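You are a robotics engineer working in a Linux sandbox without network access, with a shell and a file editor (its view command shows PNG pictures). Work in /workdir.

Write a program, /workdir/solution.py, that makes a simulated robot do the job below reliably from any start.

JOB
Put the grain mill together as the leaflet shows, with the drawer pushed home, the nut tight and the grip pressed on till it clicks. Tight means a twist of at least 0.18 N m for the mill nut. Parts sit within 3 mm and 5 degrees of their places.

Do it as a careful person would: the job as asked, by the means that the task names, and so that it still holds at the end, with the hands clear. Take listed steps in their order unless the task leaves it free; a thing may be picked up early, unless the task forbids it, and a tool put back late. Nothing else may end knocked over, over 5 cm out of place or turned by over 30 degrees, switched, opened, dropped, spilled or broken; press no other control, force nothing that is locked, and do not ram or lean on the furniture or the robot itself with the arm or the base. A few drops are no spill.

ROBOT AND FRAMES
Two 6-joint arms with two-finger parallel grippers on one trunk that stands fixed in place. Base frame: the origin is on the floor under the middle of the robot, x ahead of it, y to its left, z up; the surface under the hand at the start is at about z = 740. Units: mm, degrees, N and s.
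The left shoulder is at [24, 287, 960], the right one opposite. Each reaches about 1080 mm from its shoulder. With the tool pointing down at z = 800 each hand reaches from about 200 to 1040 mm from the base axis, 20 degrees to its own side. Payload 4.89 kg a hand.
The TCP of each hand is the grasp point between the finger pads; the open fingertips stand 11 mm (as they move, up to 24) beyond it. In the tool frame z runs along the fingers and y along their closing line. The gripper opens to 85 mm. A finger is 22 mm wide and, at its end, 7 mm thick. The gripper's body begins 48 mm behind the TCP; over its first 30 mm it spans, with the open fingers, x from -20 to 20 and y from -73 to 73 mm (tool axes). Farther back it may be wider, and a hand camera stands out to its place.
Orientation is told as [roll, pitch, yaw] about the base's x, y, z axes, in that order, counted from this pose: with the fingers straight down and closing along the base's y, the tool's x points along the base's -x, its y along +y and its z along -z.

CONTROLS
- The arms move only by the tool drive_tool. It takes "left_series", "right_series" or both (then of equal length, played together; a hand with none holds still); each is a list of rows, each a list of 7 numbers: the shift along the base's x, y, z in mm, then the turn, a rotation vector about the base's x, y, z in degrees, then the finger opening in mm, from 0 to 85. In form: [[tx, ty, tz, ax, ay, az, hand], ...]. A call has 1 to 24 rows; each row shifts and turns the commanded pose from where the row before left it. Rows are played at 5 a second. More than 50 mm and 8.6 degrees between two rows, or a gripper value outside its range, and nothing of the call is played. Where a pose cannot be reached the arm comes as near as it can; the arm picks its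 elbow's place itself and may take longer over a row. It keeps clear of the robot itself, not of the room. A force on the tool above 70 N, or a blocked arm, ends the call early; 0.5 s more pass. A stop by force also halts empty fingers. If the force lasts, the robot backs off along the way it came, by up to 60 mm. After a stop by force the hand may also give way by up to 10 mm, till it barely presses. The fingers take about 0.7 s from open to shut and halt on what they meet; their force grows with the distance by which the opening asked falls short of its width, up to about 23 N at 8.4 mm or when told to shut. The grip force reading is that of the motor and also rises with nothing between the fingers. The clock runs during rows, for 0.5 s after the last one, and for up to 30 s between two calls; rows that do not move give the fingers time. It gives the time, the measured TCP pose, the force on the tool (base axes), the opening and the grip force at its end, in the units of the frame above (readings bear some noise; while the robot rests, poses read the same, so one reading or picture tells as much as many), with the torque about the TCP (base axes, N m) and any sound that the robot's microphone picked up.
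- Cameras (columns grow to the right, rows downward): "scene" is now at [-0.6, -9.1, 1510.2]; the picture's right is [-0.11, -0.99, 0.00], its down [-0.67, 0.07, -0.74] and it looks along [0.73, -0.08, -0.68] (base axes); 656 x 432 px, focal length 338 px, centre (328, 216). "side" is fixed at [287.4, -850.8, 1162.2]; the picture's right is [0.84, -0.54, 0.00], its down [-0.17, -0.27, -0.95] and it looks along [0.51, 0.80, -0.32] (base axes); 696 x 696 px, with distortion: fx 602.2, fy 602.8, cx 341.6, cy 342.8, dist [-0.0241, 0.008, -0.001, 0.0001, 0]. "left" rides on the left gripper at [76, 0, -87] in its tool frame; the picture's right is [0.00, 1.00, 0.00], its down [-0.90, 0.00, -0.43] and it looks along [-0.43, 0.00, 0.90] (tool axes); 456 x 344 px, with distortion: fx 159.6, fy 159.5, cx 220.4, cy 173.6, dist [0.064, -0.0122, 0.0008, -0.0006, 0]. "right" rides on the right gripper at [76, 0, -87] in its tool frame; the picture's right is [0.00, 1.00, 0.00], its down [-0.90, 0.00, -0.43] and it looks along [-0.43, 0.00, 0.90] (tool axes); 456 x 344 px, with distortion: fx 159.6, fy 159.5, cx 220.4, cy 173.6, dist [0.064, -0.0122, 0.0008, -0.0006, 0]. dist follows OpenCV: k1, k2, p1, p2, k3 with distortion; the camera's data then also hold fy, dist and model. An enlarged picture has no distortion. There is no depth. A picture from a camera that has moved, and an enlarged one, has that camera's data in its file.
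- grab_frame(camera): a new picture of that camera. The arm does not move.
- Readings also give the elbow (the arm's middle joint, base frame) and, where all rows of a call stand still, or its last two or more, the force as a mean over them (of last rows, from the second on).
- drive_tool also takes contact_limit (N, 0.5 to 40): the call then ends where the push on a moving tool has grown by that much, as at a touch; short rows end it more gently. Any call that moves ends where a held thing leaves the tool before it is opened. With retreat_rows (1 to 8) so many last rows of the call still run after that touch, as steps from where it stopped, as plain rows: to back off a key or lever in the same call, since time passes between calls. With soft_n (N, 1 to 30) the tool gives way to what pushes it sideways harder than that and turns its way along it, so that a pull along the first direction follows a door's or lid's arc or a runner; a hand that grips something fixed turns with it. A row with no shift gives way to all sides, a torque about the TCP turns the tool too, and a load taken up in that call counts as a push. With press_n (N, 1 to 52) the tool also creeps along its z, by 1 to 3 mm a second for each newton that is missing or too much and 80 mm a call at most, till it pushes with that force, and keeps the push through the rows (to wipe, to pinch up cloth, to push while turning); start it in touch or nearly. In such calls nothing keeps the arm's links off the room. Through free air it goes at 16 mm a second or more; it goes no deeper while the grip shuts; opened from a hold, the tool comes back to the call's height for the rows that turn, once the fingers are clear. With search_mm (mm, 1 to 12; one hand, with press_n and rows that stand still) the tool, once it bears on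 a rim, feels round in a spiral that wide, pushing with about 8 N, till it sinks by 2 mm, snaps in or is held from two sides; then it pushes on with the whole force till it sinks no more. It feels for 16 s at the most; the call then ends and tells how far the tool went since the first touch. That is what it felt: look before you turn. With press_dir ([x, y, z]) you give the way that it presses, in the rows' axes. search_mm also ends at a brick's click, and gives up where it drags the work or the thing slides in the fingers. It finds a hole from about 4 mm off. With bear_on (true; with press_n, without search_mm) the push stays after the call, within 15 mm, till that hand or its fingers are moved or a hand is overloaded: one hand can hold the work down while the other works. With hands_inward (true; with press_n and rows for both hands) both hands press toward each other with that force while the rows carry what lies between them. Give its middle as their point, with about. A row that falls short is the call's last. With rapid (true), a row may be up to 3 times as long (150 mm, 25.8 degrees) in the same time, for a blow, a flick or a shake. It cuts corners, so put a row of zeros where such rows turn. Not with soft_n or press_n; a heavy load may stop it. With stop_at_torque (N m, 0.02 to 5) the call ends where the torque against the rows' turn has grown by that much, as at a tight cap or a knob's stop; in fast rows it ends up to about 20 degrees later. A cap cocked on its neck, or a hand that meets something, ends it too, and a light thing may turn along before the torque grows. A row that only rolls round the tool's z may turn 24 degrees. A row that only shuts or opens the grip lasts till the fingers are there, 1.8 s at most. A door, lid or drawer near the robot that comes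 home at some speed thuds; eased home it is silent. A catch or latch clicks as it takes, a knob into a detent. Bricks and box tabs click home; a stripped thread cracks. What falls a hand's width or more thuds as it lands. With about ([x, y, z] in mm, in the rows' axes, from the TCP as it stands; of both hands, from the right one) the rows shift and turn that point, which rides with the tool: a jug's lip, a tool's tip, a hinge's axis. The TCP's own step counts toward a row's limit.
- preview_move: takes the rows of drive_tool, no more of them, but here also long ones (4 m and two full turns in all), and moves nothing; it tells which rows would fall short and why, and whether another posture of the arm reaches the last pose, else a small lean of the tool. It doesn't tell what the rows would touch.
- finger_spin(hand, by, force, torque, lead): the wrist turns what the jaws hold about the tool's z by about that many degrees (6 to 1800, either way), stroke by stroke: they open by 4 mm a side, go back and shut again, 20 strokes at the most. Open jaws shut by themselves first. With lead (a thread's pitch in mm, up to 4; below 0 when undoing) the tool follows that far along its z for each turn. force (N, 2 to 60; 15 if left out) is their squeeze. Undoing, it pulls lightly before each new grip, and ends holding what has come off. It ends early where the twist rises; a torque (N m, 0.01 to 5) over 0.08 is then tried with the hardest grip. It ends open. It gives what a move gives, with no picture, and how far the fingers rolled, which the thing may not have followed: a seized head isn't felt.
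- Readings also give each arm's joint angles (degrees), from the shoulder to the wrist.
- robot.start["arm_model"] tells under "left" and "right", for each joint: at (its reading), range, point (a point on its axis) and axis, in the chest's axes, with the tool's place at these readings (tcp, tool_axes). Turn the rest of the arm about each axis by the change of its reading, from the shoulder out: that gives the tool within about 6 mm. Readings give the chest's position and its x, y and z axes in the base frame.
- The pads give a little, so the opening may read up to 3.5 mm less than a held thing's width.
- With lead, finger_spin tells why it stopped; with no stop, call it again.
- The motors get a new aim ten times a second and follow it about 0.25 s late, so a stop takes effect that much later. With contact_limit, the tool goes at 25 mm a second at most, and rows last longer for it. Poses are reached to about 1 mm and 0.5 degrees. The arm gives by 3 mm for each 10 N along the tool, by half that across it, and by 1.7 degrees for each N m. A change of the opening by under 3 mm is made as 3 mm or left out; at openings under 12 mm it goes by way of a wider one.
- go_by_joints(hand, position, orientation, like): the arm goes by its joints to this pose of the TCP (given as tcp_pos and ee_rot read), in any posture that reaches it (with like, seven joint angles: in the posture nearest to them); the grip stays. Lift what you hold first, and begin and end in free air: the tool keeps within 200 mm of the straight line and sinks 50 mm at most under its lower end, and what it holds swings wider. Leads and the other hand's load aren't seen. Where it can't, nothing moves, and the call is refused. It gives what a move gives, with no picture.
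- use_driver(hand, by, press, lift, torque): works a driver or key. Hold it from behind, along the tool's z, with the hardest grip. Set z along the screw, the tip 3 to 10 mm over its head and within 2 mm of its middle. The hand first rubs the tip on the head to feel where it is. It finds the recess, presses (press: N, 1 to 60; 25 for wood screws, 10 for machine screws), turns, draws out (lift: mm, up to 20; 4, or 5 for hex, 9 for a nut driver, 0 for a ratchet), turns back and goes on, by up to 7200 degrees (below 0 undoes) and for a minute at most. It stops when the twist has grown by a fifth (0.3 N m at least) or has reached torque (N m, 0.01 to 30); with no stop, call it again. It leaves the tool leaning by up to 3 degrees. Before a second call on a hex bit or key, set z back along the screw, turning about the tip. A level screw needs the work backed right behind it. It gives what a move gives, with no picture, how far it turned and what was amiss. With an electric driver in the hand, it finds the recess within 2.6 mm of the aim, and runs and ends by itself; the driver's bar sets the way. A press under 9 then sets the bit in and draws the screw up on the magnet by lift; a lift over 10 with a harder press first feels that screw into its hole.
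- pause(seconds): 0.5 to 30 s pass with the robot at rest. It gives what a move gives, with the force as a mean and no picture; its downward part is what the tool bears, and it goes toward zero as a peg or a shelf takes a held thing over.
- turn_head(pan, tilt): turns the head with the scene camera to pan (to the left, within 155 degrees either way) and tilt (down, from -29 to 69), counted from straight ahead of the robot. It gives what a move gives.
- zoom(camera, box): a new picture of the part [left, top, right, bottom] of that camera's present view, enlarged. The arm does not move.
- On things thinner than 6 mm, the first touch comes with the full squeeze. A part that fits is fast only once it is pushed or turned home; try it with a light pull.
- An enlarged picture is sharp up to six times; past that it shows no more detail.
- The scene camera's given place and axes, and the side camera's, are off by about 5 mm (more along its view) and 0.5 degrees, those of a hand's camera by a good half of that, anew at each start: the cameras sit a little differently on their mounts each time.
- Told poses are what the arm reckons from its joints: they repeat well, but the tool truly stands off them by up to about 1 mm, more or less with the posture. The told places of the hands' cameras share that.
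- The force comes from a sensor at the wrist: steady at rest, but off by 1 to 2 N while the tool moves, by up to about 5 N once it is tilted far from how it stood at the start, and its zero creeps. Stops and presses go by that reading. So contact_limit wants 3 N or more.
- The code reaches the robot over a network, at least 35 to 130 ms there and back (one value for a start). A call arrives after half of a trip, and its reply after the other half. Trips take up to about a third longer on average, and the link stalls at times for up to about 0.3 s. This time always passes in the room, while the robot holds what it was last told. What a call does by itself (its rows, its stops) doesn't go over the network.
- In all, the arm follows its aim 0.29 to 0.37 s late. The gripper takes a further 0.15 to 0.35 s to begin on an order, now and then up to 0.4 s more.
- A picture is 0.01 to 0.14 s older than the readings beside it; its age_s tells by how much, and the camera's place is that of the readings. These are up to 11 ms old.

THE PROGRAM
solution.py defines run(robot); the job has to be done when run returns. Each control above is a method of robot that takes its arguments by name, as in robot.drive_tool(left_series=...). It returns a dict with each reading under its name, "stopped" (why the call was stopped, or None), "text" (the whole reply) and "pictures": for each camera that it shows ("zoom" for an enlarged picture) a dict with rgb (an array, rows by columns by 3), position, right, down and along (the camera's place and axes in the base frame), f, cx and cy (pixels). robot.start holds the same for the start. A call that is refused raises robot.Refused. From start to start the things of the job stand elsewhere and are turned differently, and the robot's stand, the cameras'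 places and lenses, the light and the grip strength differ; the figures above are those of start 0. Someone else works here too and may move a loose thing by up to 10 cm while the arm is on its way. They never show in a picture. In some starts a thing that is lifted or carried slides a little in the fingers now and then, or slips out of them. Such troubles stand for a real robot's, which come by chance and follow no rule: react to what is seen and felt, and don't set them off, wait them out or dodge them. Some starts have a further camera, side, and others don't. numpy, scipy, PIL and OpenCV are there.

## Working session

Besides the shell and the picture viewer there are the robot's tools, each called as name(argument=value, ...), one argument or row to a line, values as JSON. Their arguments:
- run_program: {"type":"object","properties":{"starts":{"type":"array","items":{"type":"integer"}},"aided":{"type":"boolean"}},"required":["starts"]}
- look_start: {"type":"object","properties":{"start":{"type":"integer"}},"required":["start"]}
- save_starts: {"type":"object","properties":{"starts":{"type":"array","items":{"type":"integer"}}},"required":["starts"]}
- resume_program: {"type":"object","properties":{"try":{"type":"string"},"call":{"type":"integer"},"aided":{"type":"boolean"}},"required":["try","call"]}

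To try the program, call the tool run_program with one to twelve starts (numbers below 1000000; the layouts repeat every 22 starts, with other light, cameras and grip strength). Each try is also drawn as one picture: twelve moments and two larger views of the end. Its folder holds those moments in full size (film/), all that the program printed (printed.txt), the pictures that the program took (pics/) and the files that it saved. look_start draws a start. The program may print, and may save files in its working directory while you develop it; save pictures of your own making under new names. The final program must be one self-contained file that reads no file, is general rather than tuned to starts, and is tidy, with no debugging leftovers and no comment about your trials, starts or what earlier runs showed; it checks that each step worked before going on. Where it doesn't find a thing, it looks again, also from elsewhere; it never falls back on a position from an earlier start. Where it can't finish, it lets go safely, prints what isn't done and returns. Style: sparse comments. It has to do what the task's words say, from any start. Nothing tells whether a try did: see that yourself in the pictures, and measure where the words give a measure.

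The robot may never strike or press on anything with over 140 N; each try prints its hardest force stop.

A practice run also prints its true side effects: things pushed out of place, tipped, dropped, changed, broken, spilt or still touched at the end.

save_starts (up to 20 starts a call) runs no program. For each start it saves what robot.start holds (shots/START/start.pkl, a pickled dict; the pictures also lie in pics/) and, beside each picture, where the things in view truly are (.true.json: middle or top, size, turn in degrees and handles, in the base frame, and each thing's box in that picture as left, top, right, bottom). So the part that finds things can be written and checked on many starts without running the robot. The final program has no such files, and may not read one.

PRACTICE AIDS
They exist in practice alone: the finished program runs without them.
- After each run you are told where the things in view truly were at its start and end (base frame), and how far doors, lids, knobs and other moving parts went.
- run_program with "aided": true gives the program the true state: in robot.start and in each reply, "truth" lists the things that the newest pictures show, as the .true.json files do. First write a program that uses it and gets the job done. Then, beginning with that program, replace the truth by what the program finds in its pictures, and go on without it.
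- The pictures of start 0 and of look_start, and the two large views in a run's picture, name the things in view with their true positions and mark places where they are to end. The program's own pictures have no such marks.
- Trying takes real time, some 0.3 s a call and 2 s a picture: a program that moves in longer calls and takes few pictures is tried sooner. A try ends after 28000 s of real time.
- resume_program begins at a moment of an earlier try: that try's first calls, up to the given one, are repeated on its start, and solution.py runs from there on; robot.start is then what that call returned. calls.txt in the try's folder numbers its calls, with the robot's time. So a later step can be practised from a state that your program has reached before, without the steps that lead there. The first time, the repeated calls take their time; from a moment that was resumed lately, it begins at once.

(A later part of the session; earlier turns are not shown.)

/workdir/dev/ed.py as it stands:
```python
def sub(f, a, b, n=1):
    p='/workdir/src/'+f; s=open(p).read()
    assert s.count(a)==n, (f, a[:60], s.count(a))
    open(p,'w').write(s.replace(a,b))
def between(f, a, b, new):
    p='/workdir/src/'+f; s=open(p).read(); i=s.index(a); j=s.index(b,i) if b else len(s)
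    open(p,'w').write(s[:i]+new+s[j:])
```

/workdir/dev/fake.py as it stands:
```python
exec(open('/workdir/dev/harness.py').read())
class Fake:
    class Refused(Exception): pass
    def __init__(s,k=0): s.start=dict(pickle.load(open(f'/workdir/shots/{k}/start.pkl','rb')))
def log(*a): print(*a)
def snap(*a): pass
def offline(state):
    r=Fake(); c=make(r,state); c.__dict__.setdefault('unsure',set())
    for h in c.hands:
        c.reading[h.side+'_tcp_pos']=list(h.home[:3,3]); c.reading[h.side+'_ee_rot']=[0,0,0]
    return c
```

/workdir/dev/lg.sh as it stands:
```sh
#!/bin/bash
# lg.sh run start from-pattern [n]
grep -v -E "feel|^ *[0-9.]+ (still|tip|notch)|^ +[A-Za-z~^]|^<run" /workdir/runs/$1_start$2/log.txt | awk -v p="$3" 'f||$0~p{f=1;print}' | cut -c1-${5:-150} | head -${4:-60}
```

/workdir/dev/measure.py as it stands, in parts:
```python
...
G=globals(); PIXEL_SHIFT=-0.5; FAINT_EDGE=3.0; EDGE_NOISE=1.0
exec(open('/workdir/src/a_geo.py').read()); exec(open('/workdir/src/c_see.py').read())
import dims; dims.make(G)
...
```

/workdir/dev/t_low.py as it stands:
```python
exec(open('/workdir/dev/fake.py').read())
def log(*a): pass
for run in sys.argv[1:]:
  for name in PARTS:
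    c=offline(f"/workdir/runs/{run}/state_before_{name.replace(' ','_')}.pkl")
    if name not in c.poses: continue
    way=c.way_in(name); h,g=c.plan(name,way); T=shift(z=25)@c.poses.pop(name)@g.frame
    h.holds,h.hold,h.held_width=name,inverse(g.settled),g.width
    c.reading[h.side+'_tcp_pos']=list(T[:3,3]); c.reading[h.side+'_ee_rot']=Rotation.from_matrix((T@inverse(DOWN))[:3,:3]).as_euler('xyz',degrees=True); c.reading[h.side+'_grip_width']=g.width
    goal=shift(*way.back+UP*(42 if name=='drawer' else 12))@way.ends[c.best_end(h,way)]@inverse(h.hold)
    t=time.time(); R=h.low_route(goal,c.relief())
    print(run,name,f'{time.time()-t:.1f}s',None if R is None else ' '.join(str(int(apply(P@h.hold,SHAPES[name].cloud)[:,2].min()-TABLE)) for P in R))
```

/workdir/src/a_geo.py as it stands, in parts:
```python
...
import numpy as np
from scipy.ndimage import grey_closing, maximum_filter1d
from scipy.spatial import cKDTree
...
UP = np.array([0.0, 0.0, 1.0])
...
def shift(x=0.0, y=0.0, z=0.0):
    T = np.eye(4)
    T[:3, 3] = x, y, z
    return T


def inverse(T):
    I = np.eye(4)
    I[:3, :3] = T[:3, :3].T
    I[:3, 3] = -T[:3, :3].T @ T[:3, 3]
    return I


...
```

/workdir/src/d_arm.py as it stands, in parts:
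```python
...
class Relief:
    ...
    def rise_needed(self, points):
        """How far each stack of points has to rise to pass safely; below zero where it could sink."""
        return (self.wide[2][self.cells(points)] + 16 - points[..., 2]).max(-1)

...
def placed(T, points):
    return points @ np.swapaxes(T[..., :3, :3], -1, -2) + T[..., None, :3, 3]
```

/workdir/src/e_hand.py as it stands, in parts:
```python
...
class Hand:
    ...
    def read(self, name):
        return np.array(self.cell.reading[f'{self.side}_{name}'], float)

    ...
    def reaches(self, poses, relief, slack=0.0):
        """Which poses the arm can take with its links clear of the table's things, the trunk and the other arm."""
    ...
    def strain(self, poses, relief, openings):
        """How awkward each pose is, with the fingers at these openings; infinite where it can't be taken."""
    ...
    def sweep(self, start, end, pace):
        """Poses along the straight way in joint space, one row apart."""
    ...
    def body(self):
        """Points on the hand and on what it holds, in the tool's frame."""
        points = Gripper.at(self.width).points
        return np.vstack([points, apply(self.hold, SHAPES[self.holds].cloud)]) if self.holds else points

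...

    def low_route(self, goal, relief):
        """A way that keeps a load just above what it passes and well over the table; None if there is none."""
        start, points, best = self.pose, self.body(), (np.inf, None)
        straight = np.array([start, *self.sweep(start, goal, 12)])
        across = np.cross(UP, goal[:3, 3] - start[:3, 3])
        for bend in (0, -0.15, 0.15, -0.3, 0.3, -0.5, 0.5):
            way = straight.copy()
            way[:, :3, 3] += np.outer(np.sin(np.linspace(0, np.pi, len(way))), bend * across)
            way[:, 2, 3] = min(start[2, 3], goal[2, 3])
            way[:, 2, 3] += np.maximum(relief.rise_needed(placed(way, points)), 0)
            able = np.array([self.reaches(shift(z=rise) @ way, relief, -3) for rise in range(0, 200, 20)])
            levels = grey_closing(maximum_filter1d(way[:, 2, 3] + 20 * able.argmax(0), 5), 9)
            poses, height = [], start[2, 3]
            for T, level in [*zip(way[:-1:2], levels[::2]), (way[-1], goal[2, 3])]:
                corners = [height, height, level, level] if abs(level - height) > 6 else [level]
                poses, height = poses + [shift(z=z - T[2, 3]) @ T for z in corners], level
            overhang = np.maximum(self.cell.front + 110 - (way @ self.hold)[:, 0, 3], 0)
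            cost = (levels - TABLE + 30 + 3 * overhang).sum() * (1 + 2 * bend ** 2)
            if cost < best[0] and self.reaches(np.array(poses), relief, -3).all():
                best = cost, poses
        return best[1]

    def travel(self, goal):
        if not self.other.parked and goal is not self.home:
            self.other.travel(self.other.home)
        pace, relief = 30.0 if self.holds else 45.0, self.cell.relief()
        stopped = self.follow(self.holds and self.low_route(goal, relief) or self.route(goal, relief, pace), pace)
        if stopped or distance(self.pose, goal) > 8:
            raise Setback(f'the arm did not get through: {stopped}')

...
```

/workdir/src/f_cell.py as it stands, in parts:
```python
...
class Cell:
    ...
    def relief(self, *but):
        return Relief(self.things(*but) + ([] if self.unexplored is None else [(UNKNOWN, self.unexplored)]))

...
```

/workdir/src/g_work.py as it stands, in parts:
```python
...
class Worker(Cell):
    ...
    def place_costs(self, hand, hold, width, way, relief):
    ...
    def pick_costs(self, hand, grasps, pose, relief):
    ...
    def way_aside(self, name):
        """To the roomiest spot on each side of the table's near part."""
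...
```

```bash
cd /workdir; export OMP_NUM_THREADS=1; python - <<'E'
import sys; sys.path.insert(0,'dev')
from ed import *
between('e_hand.py',"    def low_route(self","    def travel(self","""    def low_route(self, goal, relief):
        \"\"\"A way that keeps a load just above what it passes and well over the table; None if there is none.\"\"\"
        start, points, least, best = self.pose, self.body(), np.inf, None
        straight = np.array([start, *self.sweep(start, goal, 11)])
        bow = np.outer(np.sin(np.linspace(0, np.pi, len(straight))), np.cross(UP, (goal - start)[:3, 3]))
        for bend in (0, -0.15, 0.15, -0.3, 0.3, -0.5, 0.5):
            way = straight.copy()
            way[:, :3, 3] += bend * bow
            way[1:-1, 2, 3] = min(start[2, 3], goal[2, 3])
            way[:, 2, 3] += np.maximum(relief.rise_needed(placed(way, points)), 0)
            way[:, 2, 3] += 20 * np.argmax([self.reaches(shift(z=rise) @ way, relief, -3) for rise in range(0, 200, 20)], 0)
            ramps = 30 * np.maximum(np.abs(np.subtract.outer(range(len(way)), range(len(way)))) - 2, 0)
            way[:, 2, 3] = (grey_closing(way[:, 2, 3], 9) - ramps).max(1)
            overhang = np.maximum(self.cell.front + 110 - (way @ self.hold)[:, 0, 3], 0)
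            cost = (way[:, 2, 3] - TABLE + 3 * overhang).sum() * (1 + 2 * bend ** 2)
            if cost < least and self.reaches(way, relief, -3).all():
                least, best = cost, [way[0], *way[:-1:2], way[-1], way[-1], goal]
        return best

""")
sub('a_geo.py',"grey_closing, maximum_filter1d","grey_closing")
E
python dev/t_low.py 026_start6 026_start10 | cut -c1-170; cp dev/stub.py solution.py
```

```text
026_start6 drawer 0.1s 33 33 33 33 33 33 33 38 98 98 98 105 105 105 101 101 101 101 101 56
026_start6 bed stone 0.1s 33 33 31 29 27 25 24 23 25 41 72 82 94 109 170 204 214 216 236 238 238 238
026_start6 runner 0.1s 33 33 33 33 33 33 33 33 33 33 33 33 33 33 68 98 130 190 220 220 241 241 241 241
026_start6 hopper 0.1s 33 33 33 33 33 33 33 33 33 33 33 33 33 33 69 99 116 176 221 221 221 242 242 242 242
026_start6 crank 0.1s 40 40 40 40 40 40 40 40 40 40 40 40 40 40 40 40 40 40 40 40 75 121 151 156 190 193 193 193 218 221 221 242 242 242 242
026_start6 washer 0.1s 40 40 40 40 40 40 40 40 40 40 40 40 40 86 113 128 166 198 206 224 240 240 240 240
026_start6 nut 0.1s 33 33 33 33 33 33 33 33 33 33 33 33 91 151 186 195 214 240 240 240 240
026_start6 grip 0.1s 25 25 23 21 25 25 28 32 32 31 30 25 24 24 24 24 24 24 29 89 150 207 224 246 247 247 247
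026_start10 drawer 0.2s 33 33 33 33 33 39 39 39 33 33 33 33 33 33 33 33 33 33 33 33 33 33 33 33 33 33 33 33 33 33 33 33 67 97 97 97 97 97 97 55
026_start10 bed stone 0.1s 33 33 32 56 62 82 84 86 86 98 131 147 171 193 217 218 239 239 239 239
026_start10 runner 0.1s 33 33 33 33 33 33 33 33 33 33 33 33 35 81 96 128 188 218 219 239 239 239 239
026_start10 hopper 0.1s 33 33 33 33 33 33 33 33 33 33 33 33 32 32 66 82 113 173 219 219 219 240 240 240 240
026_start10 crank 0.1s 30 30 31 31 31 32 32 32 33 33 33 34 54 55 55 55 56 112 139 167 191 195 219 240 241 241 241
026_start10 washer 0.1s 40 40 40 40 40 40 40 40 40 40 40 40 40 40 77 107 107 165 205 210 223 239 239 239 239
026_start10 nut 0.1s 33 33 33 33 33 33 33 33 33 33 33 33 33 92 141 188 207 207 219 240 240 240 240
026_start10 grip 0.1s 33 33 33 33 33 32 31 31 31 32 31 30 26 25 24 24 23 22 22 33 92 146 160 172 187 192 192 192 211 246 247 247 247
```

run_program(
  starts=[22,23,25,26,27,28],
  aided=true,
)

```text
start 22: the program ran to its end; ended at 1142 s after 604 calls; force stops 0; side effects: none; picture: runs/029_start22/film.png
truly, at the start (base frame, mm): mill housing middle [833.0, -61.0, 841.0], turned -92.0 degrees; bed stone middle [682.0, 168.0, 758.0], turned 96.0 degrees; runner stone middle [703.0, 249.0, 790.0], turned -82.0 degrees; hopper middle [836.0, 284.0, 795.0], turned 40.0 degrees; crank middle [890.0, -283.0, 771.0], turned -90.0 degrees; thrust washer middle [805.0, -380.0, 758.0], turned -90.0 degrees; flour drawer middle [727.0, -253.0, 774.0], turned 91.0 degrees; crank grip middle [962.0, -407.0, 753.0], turned -11.0 degrees; mill nut middle [665.0, -374.0, 749.0], turned 105.0 degrees; stone board middle [786.0, 201.0, 744.0], turned -82.0 degrees; crank board middle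 [805.0, -310.0, 748.0], turned -90.0 degrees
truly, at the end (base frame, mm): mill housing middle [623.0, -57.0, 841.0], turned -85.0 degrees; bed stone middle [623.0, -57.0, 834.0], turned 95.0 degrees; runner stone middle [623.0, -58.0, 886.0], turned -143.0 degrees; hopper middle [623.0, -57.0, 868.0], turned 10.0 degrees; crank middle [624.0, -71.0, 935.0], turned -85.0 degrees; thrust washer middle [623.0, -58.0, 930.0], turned -55.0 degrees; flour drawer middle [606.0, -59.0, 780.0], turned -85.0 degrees; crank grip middle [631.0, -142.0, 949.0], turned 51.0 degrees; mill nut middle [623.0, -57.0, 940.0], turned -154.0 degrees
Setback: the drawer slipped out of the fingers.
Setback: the hopper slipped out of the fingers.
Setback: the crank slipped out of the fingers.
DONE 1141.8

start 23: the program ran to its end; ended at 897 s after 450 calls; force stops 0; side effects: none; picture: runs/029_start23/film.png
truly, at the start (base frame, mm): mill housing middle [825.0, 35.0, 841.0], turned -83.0 degrees; bed stone middle [666.0, 217.0, 758.0], turned -115.0 degrees; runner stone middle [713.0, 345.0, 790.0], turned -92.0 degrees; hopper middle [814.0, 225.0, 795.0], turned -6.0 degrees; crank middle [933.0, -292.0, 763.0], turned 167.0 degrees; thrust washer middle [817.0, -282.0, 758.0], turned -93.0 degrees; flour drawer middle [700.0, -171.0, 774.0], turned -1.0 degrees; crank grip middle [836.0, -129.0, 761.0], turned 30.0 degrees; mill nut middle [653.0, -272.0, 748.0], turned 2.0 degrees; stone board middle [786.0, 283.0, 744.0], turned -92.0 degrees
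truly, at the end (base frame, mm): mill housing middle [624.0, 37.0, 841.0], turned -81.0 degrees; bed stone middle [624.0, 36.0, 834.0], turned -81.0 degrees; runner stone middle [624.0, 36.0, 886.0], turned -140.0 degrees; hopper middle [624.0, 37.0, 868.0], turned -27.0 degrees; crank middle [627.0, 23.0, 935.0], turned -80.0 degrees; thrust washer middle [624.0, 36.0, 929.0], turned -77.0 degrees; flour drawer middle [607.0, 34.0, 780.0], turned -81.0 degrees; crank grip middle [639.0, -48.0, 948.0], turned 114.0 degrees; mill nut middle [624.0, 37.0, 939.0], turned -91.0 degrees
Setback: the drawer slipped out of the fingers.
DONE 897.4

start 25: the program ran to its end; ended at 922 s after 482 calls; force stops 0; side effects: none; picture: runs/029_start25/film.png
truly, at the start (base frame, mm): mill housing middle [885.0, -72.0, 841.0], turned 80.0 degrees; bed stone middle [794.0, 154.0, 758.0], turned 11.0 degrees; runner stone middle [826.0, 235.0, 790.0], turned -79.0 degrees; hopper middle [954.0, 250.0, 795.0], turned 31.0 degrees; crank middle [990.0, -283.0, 771.0], turned -90.0 degrees; thrust washer middle [905.0, -380.0, 758.0], turned -90.0 degrees; flour drawer middle [785.0, -251.0, 774.0], turned 84.0 degrees; crank grip middle [890.0, -205.0, 761.0], turned -178.0 degrees; mill nut middle [799.0, -385.0, 756.0], turned -36.0 degrees; stone board middle [911.0, 190.0, 744.0], turned -79.0 degrees; crank board middle [905.0, -310.0, 748.0], turned -90.0 degrees
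truly, at the end (base frame, mm): mill housing middle [695.0, -71.0, 841.0], turned 58.0 degrees; bed stone middle [695.0, -71.0, 834.0], turned 58.0 degrees; runner stone middle [695.0, -72.0, 886.0], turned -121.0 degrees; hopper middle [695.0, -71.0, 868.0], turned 12.0 degrees; crank middle [702.0, -61.0, 935.0], turned 59.0 degrees; thrust washer middle [695.0, -71.0, 929.0], turned -95.0 degrees; flour drawer middle [710.0, -80.0, 780.0], turned 58.0 degrees; crank grip middle [740.0, 0.0, 948.0], turned -175.0 degrees; mill nut middle [695.0, -71.0, 939.0], turned -76.0 degrees
Setback: the washer cannot be placed from this grasp.
DONE 921.5

start 26: the program ran to its end; ended at 1207 s after 711 calls; force stops 0; side effects: none; picture: runs/029_start26/film.png
truly, at the start (base frame, mm): mill housing middle [864.0, -2.0, 841.0], turned -89.0 degrees; bed stone middle [717.0, 183.0, 758.0], turned 161.0 degrees; runner stone middle [768.0, 313.0, 790.0], turned -96.0 degrees; hopper middle [912.0, 222.0, 795.0], turned -11.0 degrees; crank middle [940.0, -233.0, 771.0], turned -90.0 degrees; thrust washer middle [855.0, -330.0, 758.0], turned -90.0 degrees; flour drawer middle [825.0, -207.0, 774.0], turned -128.0 degrees; crank grip middle [978.0, -365.0, 761.0], turned -76.0 degrees; mill nut middle [737.0, -334.0, 756.0], turned 15.0 degrees; stone board middle [836.0, 245.0, 744.0], turned -96.0 degrees; crank board middle [855.0, -260.0, 748.0], turned -90.0 degrees
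truly, at the end (base frame, mm): mill housing middle [638.0, 0.0, 841.0], turned -78.0 degrees; bed stone middle [638.0, 0.0, 834.0], turned 102.0 degrees; runner stone middle [638.0, 1.0, 886.0], turned -140.0 degrees; hopper middle [638.0, 0.0, 868.0], turned -23.0 degrees; crank middle [641.0, -12.0, 935.0], turned -80.0 degrees; thrust washer middle [651.0, 5.0, 881.0], turned 112.0 degrees; flour drawer middle [621.0, -3.0, 780.0], turned -78.0 degrees; crank grip middle [978.0, -365.0, 761.0], turned -76.0 degrees; mill nut middle [737.0, -334.0, 756.0], turned 15.0 degrees; crank board middle [855.0, -260.0, 748.0], turned -90.0 degrees; mill leaflet middle [1127.0, -54.0, 873.0], turned -90.0 degrees
Setback: the drawer does not slide in.
Setback: the washer cannot be placed from this grasp.
Setback: the washer slipped out of the fingers.
Setback: the washer cannot be reached.
Setback: the washer cannot be reached.
Setback: the washer is not where it was.
Setback: the washer cannot be reached.
Setback: the washer is not where it was.
Setback: the washer cannot be reached.
FAILED Setback('too many setbacks')

start 27: the program ran to its end; ended at 906 s after 436 calls; force stops 0; side effects: none; picture: runs/029_start27/film.png
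truly, at the start (base frame, mm): mill housing middle [884.0, -20.0, 841.0], turned -90.0 degrees; bed stone middle [829.0, 125.0, 758.0], turned -148.0 degrees; runner stone middle [780.0, 287.0, 790.0], turned -90.0 degrees; hopper middle [939.0, 296.0, 795.0], turned 65.0 degrees; crank middle [944.0, -216.0, 771.0], turned -91.0 degrees; thrust washer middle [847.0, -324.0, 758.0], turned -95.0 degrees; flour drawer middle [746.0, -209.0, 774.0], turned 20.0 degrees; crank grip middle [914.0, -365.0, 761.0], turned -128.0 degrees; mill nut middle [772.0, -318.0, 756.0], turned -95.0 degrees
truly, at the end (base frame, mm): mill housing middle [657.0, -9.0, 841.0], turned -80.0 degrees; bed stone middle [658.0, -9.0, 834.0], turned -80.0 degrees; runner stone middle [658.0, -9.0, 886.0], turned -138.0 degrees; hopper middle [657.0, -9.0, 868.0], turned 45.0 degrees; crank middle [661.0, -23.0, 935.0], turned -80.0 degrees; thrust washer middle [657.0, -9.0, 929.0], turned -84.0 degrees; flour drawer middle [641.0, -12.0, 780.0], turned -80.0 degrees; crank grip middle [673.0, -93.0, 949.0], turned -105.0 degrees; mill nut middle [657.0, -9.0, 939.0], turned -145.0 degrees
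DONE 905.8

start 28: the program ran to its end; ended at 961 s after 624 calls; force stops 0; side effects: none; picture: runs/029_start28/film.png
truly, at the start (base frame, mm): mill housing middle [848.0, -36.0, 841.0], turned -88.0 degrees; bed stone middle [717.0, 117.0, 758.0], turned -9.0 degrees; runner stone middle [762.0, 282.0, 790.0], turned -88.0 degrees; hopper middle [899.0, 242.0, 795.0], turned 93.0 degrees; crank middle [929.0, -227.0, 771.0], turned 95.0 degrees; thrust washer middle [855.0, -330.0, 758.0], turned -90.0 degrees; flour drawer middle [803.0, -215.0, 774.0], turned -90.0 degrees; crank grip middle [926.0, -450.0, 753.0], turned 17.0 degrees; mill nut middle [741.0, -305.0, 756.0], turned 102.0 degrees; crank board middle [855.0, -260.0, 748.0], turned -90.0 degrees
truly, at the end (base frame, mm): mill housing middle [642.0, -35.0, 841.0], turned -90.0 degrees; bed stone middle [642.0, -35.0, 834.0], turned 89.0 degrees; runner stone middle [642.0, -35.0, 886.0], turned -90.0 degrees; hopper middle [643.0, -34.0, 868.0], turned 55.0 degrees; crank middle [643.0, -49.0, 935.0], turned -90.0 degrees; thrust washer middle [642.0, -35.0, 930.0], turned -79.0 degrees; flour drawer middle [625.0, -35.0, 780.0], turned -90.0 degrees; crank grip middle [926.0, -450.0, 753.0], turned 17.0 degrees; mill nut middle [741.0, -115.0, 748.0], turned -144.0 degrees; crank board middle [855.0, -260.0, 748.0], turned -90.0 degrees; stone board middle [839.0, 225.0, 744.0], turned -88.0 degrees; mill leaflet middle [1125.0, -7.0, 873.0], turned -91.0 degrees
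Setback: the crank slipped out of the fingers.
Setback: the nut slipped out of the fingers.
Setback: the nut cannot be reached.
Setback: the nut cannot be reached.
Setback: the nut cannot be reached.
Setback: the nut cannot be reached.
Setback: the nut cannot be reached.
Setback: the nut cannot be reached.
Setback: the nut cannot be reached.
FAILED Setback('too many setbacks')
```

```bash
cd /workdir; for f in runs/029_start*/log.txt; do awk -v f=$f '/ lifted /{t=$1} / LOST /{print f, $0, "dt", $1-t}' $f; done; dev/lg.sh 029 28 "LOST nut" 16 140; echo; dev/lg.sh 029 26 "plan washer" 30 150; echo; dev/lg.sh 029 25 "plan washer" 12 150
```

```text
runs/029_start22/log.txt  174.8 LOST drawer [ 545. -209.  774.] dt 5.2
runs/029_start22/log.txt  455.1 LOST hopper [816.  57. 775.] dt 3.5
runs/029_start22/log.txt  626.8 LOST crank [611. -54. 982.] dt 12.3
runs/029_start23/log.txt  163.5 LOST drawer [ 513. -118.  820.] dt 3.8
runs/029_start26/log.txt  682.2 LOST washer [639.  -1. 970.] dt 11.5
runs/029_start28/log.txt  456.8 LOST crank [895. -89. 783.] dt 5.7
runs/029_start28/log.txt  657.0 LOST nut [ 724. -137.  867.] dt 4.1
 657.0 LOST nut [ 724. -137.  867.]
 657.0 SETBACK the nut slipped out of the fingers
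 658.1 STATE setback375 375
 683.2 find nut 0.58 ERR[-1.1  2.3  0. ] yaw-35.3 t180
 693.5 refit nut 0.84 0.84 179.1
 693.5 study nut 0.84 0.9 moved [ 0.2 -2.2  3.3] tilt 180.0 ERR[-0.8  0.1  3.3] yaw-35.3 t180
 698.2 refit nut 0.79 0.79 179.6
 698.2 study nut 0.79 0.85 moved [ 0.7 -0.9 -0. ] tilt 180.0 ERR[-0.3  1.3  0. ] yaw-35.3 t180
 698.2 plan nut Way inf None None
 703.3 refit nut 0.84 0.84 179.2
 703.3 study nut 0.84 0.89 moved [-0.1 -0.9  2.6] tilt 180.0 ERR[-0.5  0.5  2.6] yaw-36.0 t180
 707.9 refit nut 0.79 0.79 179.5
 707.9 study nut 0.79 0.84 moved [-0.4  0.2  0. ] tilt 180.0 ERR[-0.7  1.5  0. ] yaw-36.0 t180
 707.9 plan nut Way inf None None
 707.9 plan nut WayAside inf None None
 707.9 plan nut WayAside inf None None

 581.0 plan washer Way 2.5 right (array([ 0., -0., -1.]), array([ 0.,  0., 17.]), 0.0)
 585.9 refit washer 0.83 0.82 1.8
 585.9 study washer 0.82 0.87 moved [0.5 1.4 0.1] tilt 0.0 ERR[ 1.3 -1.4  0.1] yaw91.0 t0
 588.1 refit washer 0.8 0.81 3.3
 588.1 study washer 0.81 0.88 moved [0.7 1.8 0.1] tilt 0.0 ERR[ 1.5 -1.   0.1] yaw91.0 t0
 588.1 plan washer Way 2.4 right (array([ 0., -0., -1.]), array([ 0.,  0., 17.]), 0.0)
 599.0 closed washer 25.6 31.4 [0.3 0.9 2.2] [ 0.   0.6 -1.2]
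 600.9 lifted 25.6 [0.1 0.8 0. ] [-0.09  0.01  0.  ]
 600.9 load washer 0.81 [-0.62  0.75 -0.75] [-0.2 -2.  -0. ] ERR[1.8 0.  0.5] yaw90.9 t1
 600.9 SETBACK the washer cannot be placed from this grasp
 602.1 STATE setback374 374
 621.3 put down washer [603.97 260.16 749.33] askew 0 tool [-0.03 -0.02 -1.  ] [-0.5  0.3 -2.4]
 647.2 plan washer Way 4.2 right (array([ 0.,  0., -1.]), array([ 0., -0., 25.]), 3.0)
 655.6 refit washer 0.8 0.8 0.5
 655.6 study washer 0.8 0.87 moved [ 6.1 -2.3 -0. ] tilt 0.0 ERR[ 2.9 -0.  -0.1] yaw91.9 t0
 657.9 refit washer 0.78 0.78 1.6
 657.9 study washer 0.78 0.9 moved [ 6.3 -2.7 -0. ] tilt 0.0 ERR[ 3.  -0.4 -0.1] yaw91.9 t0
 657.9 plan washer Way 4.2 right (array([-0., -0., -1.]), array([ 0., -0., 25.]), 3.0)
 668.8 closed washer 25.2 31.4 [0.3 0.1 1. ] [ 0.1 -0.  -1. ]
 670.7 lifted 25.2 [0.  0.6 0.1] [-0.07  0.    0.01]
 670.7 load washer 0.74 [-0.26  0.95 -0.51] [ 0.  -0.2  0. ] ERR[ 3.5 -0.7  0.6] yaw90.7 t0
 680.1 mill housing 0.72 [ 1.7 -0.5 -0.4] -0.4 ERR[ 1.3 -0.4  2.2] yaw-0.1 t0
 682.2 LOST washer [639.  -1. 970.]
 682.2 SETBACK the washer slipped out of the fingers
 683.2 STATE setback433 433
 708.7 find washer 0.69 ERR[ 507.3  697.6 -128.2] yaw-157.5 t90
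 708.7 plan washer Way inf None None
 708.7 plan washer Way inf None None
 708.7 plan washer WayAside inf None None
 708.7 plan washer WayAside inf None None

 470.8 plan washer Way 2.4 right (array([ 0., -0., -1.]), array([ 0.,  0., 17.]), 0.0)
 475.5 refit washer 0.82 0.81 1.9
 475.5 study washer 0.81 0.88 moved [ 0.2 -0.5 -0. ] tilt 0.0 ERR[-1.   0.6 -0.2] yaw90.3 t0
 477.8 refit washer 0.79 0.79 2.7
 477.8 study washer 0.79 0.86 moved [ 0.4 -0.4 -0. ] tilt 0.0 ERR[-0.8  0.8 -0.2] yaw90.3 t0
 477.8 plan washer Way 2.4 right (array([ 0.,  0., -1.]), array([ 0.,  0., 17.]), 0.0)
 489.4 closed washer 25.7 37.3 [0.2 0.5 2.3] [ 0.   0.  -0.8]
 491.2 lifted 25.7 [-0.1  0.2  0. ] [-0.02 -0.02 -0.02]
 491.2 load washer 0.83 [-0.5  -0.04  0.17] [-0.3 -1.4 -0. ] ERR[-0.6  0.7 -0.6] yaw90.1 t1
 501.6 mill housing 0.74 [-0.3 -0.2 -0.2] -0.2 ERR[-1.5 -0.1  1.1] yaw0.2 t0
 504.1 load washer 0.8 [-0.72  0.17 -0.8 ] [-0.5  0.7 -0. ] ERR[ 0.4  0.7 -0.4] yaw97.1 t1
 512.3 bears washer [-0.6 -0.5 12.4] [0.3 0.  1.3]
```

```bash
cd /workdir; export OMP_NUM_THREADS=1; cat > dev/t28.py <<'E'
exec(open('/workdir/dev/fake.py').read())
fs=sorted(glob.glob('/workdir/runs/029_start28/state_setback*.pkl'))
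c=offline(fs[2]); print(fs[2], c.poses['nut'][:3,3], c.poses['nut'][:3,2])
way=c.way_aside('nut'); rel=c.relief('nut')
for h in c.hands:
    p=c.pick_costs(h,way.grasps,c.poses['nut'],rel); print(h.side,np.isfinite(p).sum(),len(p))
    at=c.poses['nut']@np.array([g.frame for g in way.grasps]); ok=at[:,2,2]<-0.3
    print(ok.sum(), h.reaches(at[ok],rel,1).sum(), np.isfinite(h.strain(at[ok],rel,[30])).sum(), np.isfinite(h.strain(at[ok],rel,[44])).sum())
    for k in np.argsort(p)[:3]: print(p[k], at[k][:3,2], c.place_costs(h,inverse(way.grasps[k].settled),30,way,rel).min())
for n,T in c.poses.items(): print(n,T[:3,3])
E
python dev/t28.py
```

```text
/workdir/runs/029_start28/state_setback415.pkl [ 740.29 -113.47  756.  ] [ 0. -0. -1.]
left 0 2664
1152 300 8 0
inf [-0.  0.  1.] 0.0
inf [-0.  0.  1.] 0.0
inf [-0.  0.  1.] 0.0
right 0 2664
1152 458 10 0
inf [-0.  0.  1.] 0.0
inf [-0.  0.  1.] 0.0
inf [-0.  0.  1.] 0.0
housing [640.67 -33.38 741.02]
board:1 [835.92 224.03 740.65]
board:2 [ 853.02 -259.31  740.02]
leaflet [1125.4    -7.64  740.47]
rests [ 854.36 -258.8   739.78]
grip [ 917.33 -467.82  748.77]
drawer [591.4  -32.66 754.6 ]
bed stone [640.8  -33.45 825.02]
runner [640.84 -33.47 845.52]
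hopper [640.8  -33.45 822.02]
crank [640.96 -33.53 921.22]
washer [640.97 -33.53 929.22]
nut [ 740.29 -113.47  756.  ]
```

```bash
cd /workdir; grep -n "closed drawer" -A14 runs/029_start26/log.txt | cut -c1-150 | head -32; grep -h -B1 -A1 -E "feel \[ *-?[0-9.]+ +-?[0-9.]+ +-?0\.[0-9]? *\]" runs/029_start2[23578]/log.txt | grep -E " 8\.[0-9]$| 7\.[0-9]$" | cut -c1-120
```

```text
32: 162.1 closed drawer 7.9 32.2 [0.6 0.7 1. ] [0.  0.6 0.3]
33- 163.9 lifted 7.9 [ 1.1 -0.1 -0.5] [ 0.04  0.17 -0.01]
34- 163.9 load drawer 0.79 [ 0.61 -0.45 -2.32] [-0.1  0.5 -0.1] ERR[ 0.8 -0.3  1.6] yaw0.2 t0
35- 173.6 mill housing 0.72 [ 3.3 -1.4  1. ] 0.5 ERR[2.3 0.1 2. ] yaw0.7 t0
36- 176.4 load drawer 0.65 [-4.54 -1.12 14.03] [ -0.2 -11.3   0.3] ERR[ 2.  -2.2  3.5] yaw-0.7 t16
37- 182.9 feel [60.5 13.6 -0.1] stopped in row 7  [491.6  -7.5 811.7] [-1.3  1.6  2.9] 7.9
38- 189.9 mill housing 0.74 [-0.   0.2 -0.2] -0.4 ERR[2.2 0.4 1.8] yaw0.2 t0
39- 192.4 load drawer 0.71 [-0.71  0.67 -0.13] [ 0.  -0.8 -0.3] ERR[1.  0.  1.7] yaw-0.3 t0
40- 198.0 feel [60.6 13.1 -0.1] stopped in row 6  [489.1  -8.3 812.2] [ 0.7 -0.3 -0.2] 7.9
41- 204.5 mill housing 0.77 [-0.2 -0.2  0.4] -0.0 ERR[2.  0.2 2.2] yaw0.2 t0
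42- 207.0 load drawer 0.71 [-0.44 -0.24  1.66] [-0.4 -0.6  0. ] ERR[ 2.1 -0.   2.5] yaw0.2 t2
43- 212.9 feel [60.6 13.1 -0. ] stopped in row 7  [492.   -5.4 814.1] [0.3 0.  0. ] 7.9
44- 214.0 SETBACK the drawer does not slide in
45- 215.0 STATE setback117 117
46- 223.3 feel [ -0.   -0.  -44.7] stopped in row 12 [ 571.5 -228.6  799. ] [ 0.4 -0.2  0.4] 7.9
--
71: 268.7 closed drawer 7.9 32.1 [-0.2  0.1  0.8] [-0.3 -0.   0.3]
72- 270.5 lifted 7.9 [ 0.7  0.  -0.5] [ 0.03  0.14 -0.02]
73- 270.5 load drawer 0.75 [-0.01 -0.55 -2.33] [-0.2  0.4 -0.1] ERR[ 0.8 -0.4  2.3] yaw-0.1 t0
74- 276.9 mill housing 0.71 [ 2.7  0.1 -0.1] 0.3 ERR[2.2 0.3 1.7] yaw0.4 t0
75- 279.6 load drawer 0.7 [ 1.07 -0.26  0.26] [-0.5  0.2  0.1] ERR[ 0.9 -0.7  2.2] yaw-0.4 t0
76- 288.8 feel [60.6 13.3 -0.1] None [541.2   2.5 804.4] [-1.5 -0.1  3.2] 7.9
77- 308.8 feel [58.4 12.8 -0.1] stopped in row 12 [551.5 -19.7 800.7] [-0.6  0.   0.2] 0.0
78- 308.8 pushed [ 0.4 -3.6  1. ]
79- 317.6 mill housing 0.76 [ 0.6 -0.2 -0.8] -0.3 ERR[2.8 0.1 0.9] yaw0.1 t0
80- 317.6 confirm drawer 0.58 [-0.3 -0.9  0. ] 0.2 0.1 ERR[ 3.1 -0.3  0.1] yaw0.1 t0
81- 318.9 STATE before_bed_stone 192
82- 318.9 plan bed stone Way 0.7 left (array([ 0.66,  0.18, -0.73]), array([-11.,  -0.,  23.]), 0.0)
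83- 331.6 refit bed stone 0.9 0.9 0.4
84- 331.6 furrows 0 0.28
85- 331.6 study bed stone 0.9 0.92 moved [ 0.3 -0.3 -0. ] tilt 0.0 ERR[-0.5  0.4 -0. ] yaw-160.5 t0
 136.4 feel [-212.9    0.     0. ] None [623.2 -51.2 862.4] [14.7  1.9  0.3] 8.1
 272.2 feel [61.8  5.2  0. ] None [525.1 -41.1 802.1] [ 0.4  0.7 -1.2] 8.1
 134.1 feel [-205.2    0.     0. ] None [624.9  45.9 860.8] [15.9  0.3  4.8] 8.1
 253.2 feel [61.1 10.4 -0. ] None [525.8  41.2 806.4] [-0.6 -0.7 -0.4] 8.1
 128.4 feel [-195.5    0.     0. ] None [695.1 -63.3 860.6] [16.2 -1.6  0.1] 7.9
 178.4 feel [-52.9  32.3   0.1] None [ 764.9 -140.5  803.6] [0.7 0.3 0.3] 7.9
 137.3 feel [-229.1   10.     0. ] None [657.3  -0.9 861. ] [11.6 -0.4  0.3] 8.0
 190.5 feel [61.2 10.2  0. ] None [559.5  -3.2 803.5] [ 0.1 -0.2 -0.5] 8.0
 137.1 feel [-210.3    0.     0. ] None [641.5 -28.1 861.4] [16.2  1.7  0.7] 8.0
 191.3 feel [62.  -0.3  0. ] None [548.3 -10.  803.4] [-0.5 -0.5 -1.4] 8.0
```

```bash
cd /workdir && wc -l src/*.py && ls runs | tail -15
```

```text
   200 src/a_geo.py
   112 src/b_parts.py
   144 src/c_see.py
   293 src/cc_find.py
   181 src/d_arm.py
   235 src/e_hand.py
    56 src/ee_grasp.py
   195 src/f_cell.py
   336 src/g_work.py
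   394 src/h_job.py
     7 src/i_run.py
  2153 total
026_start6
026_start7
026_start8
026_start9
027_start0
028_start22
028_start23
028_start25
028_start26
029_start22
029_start23
029_start25
029_start26
029_start27
029_start28
```

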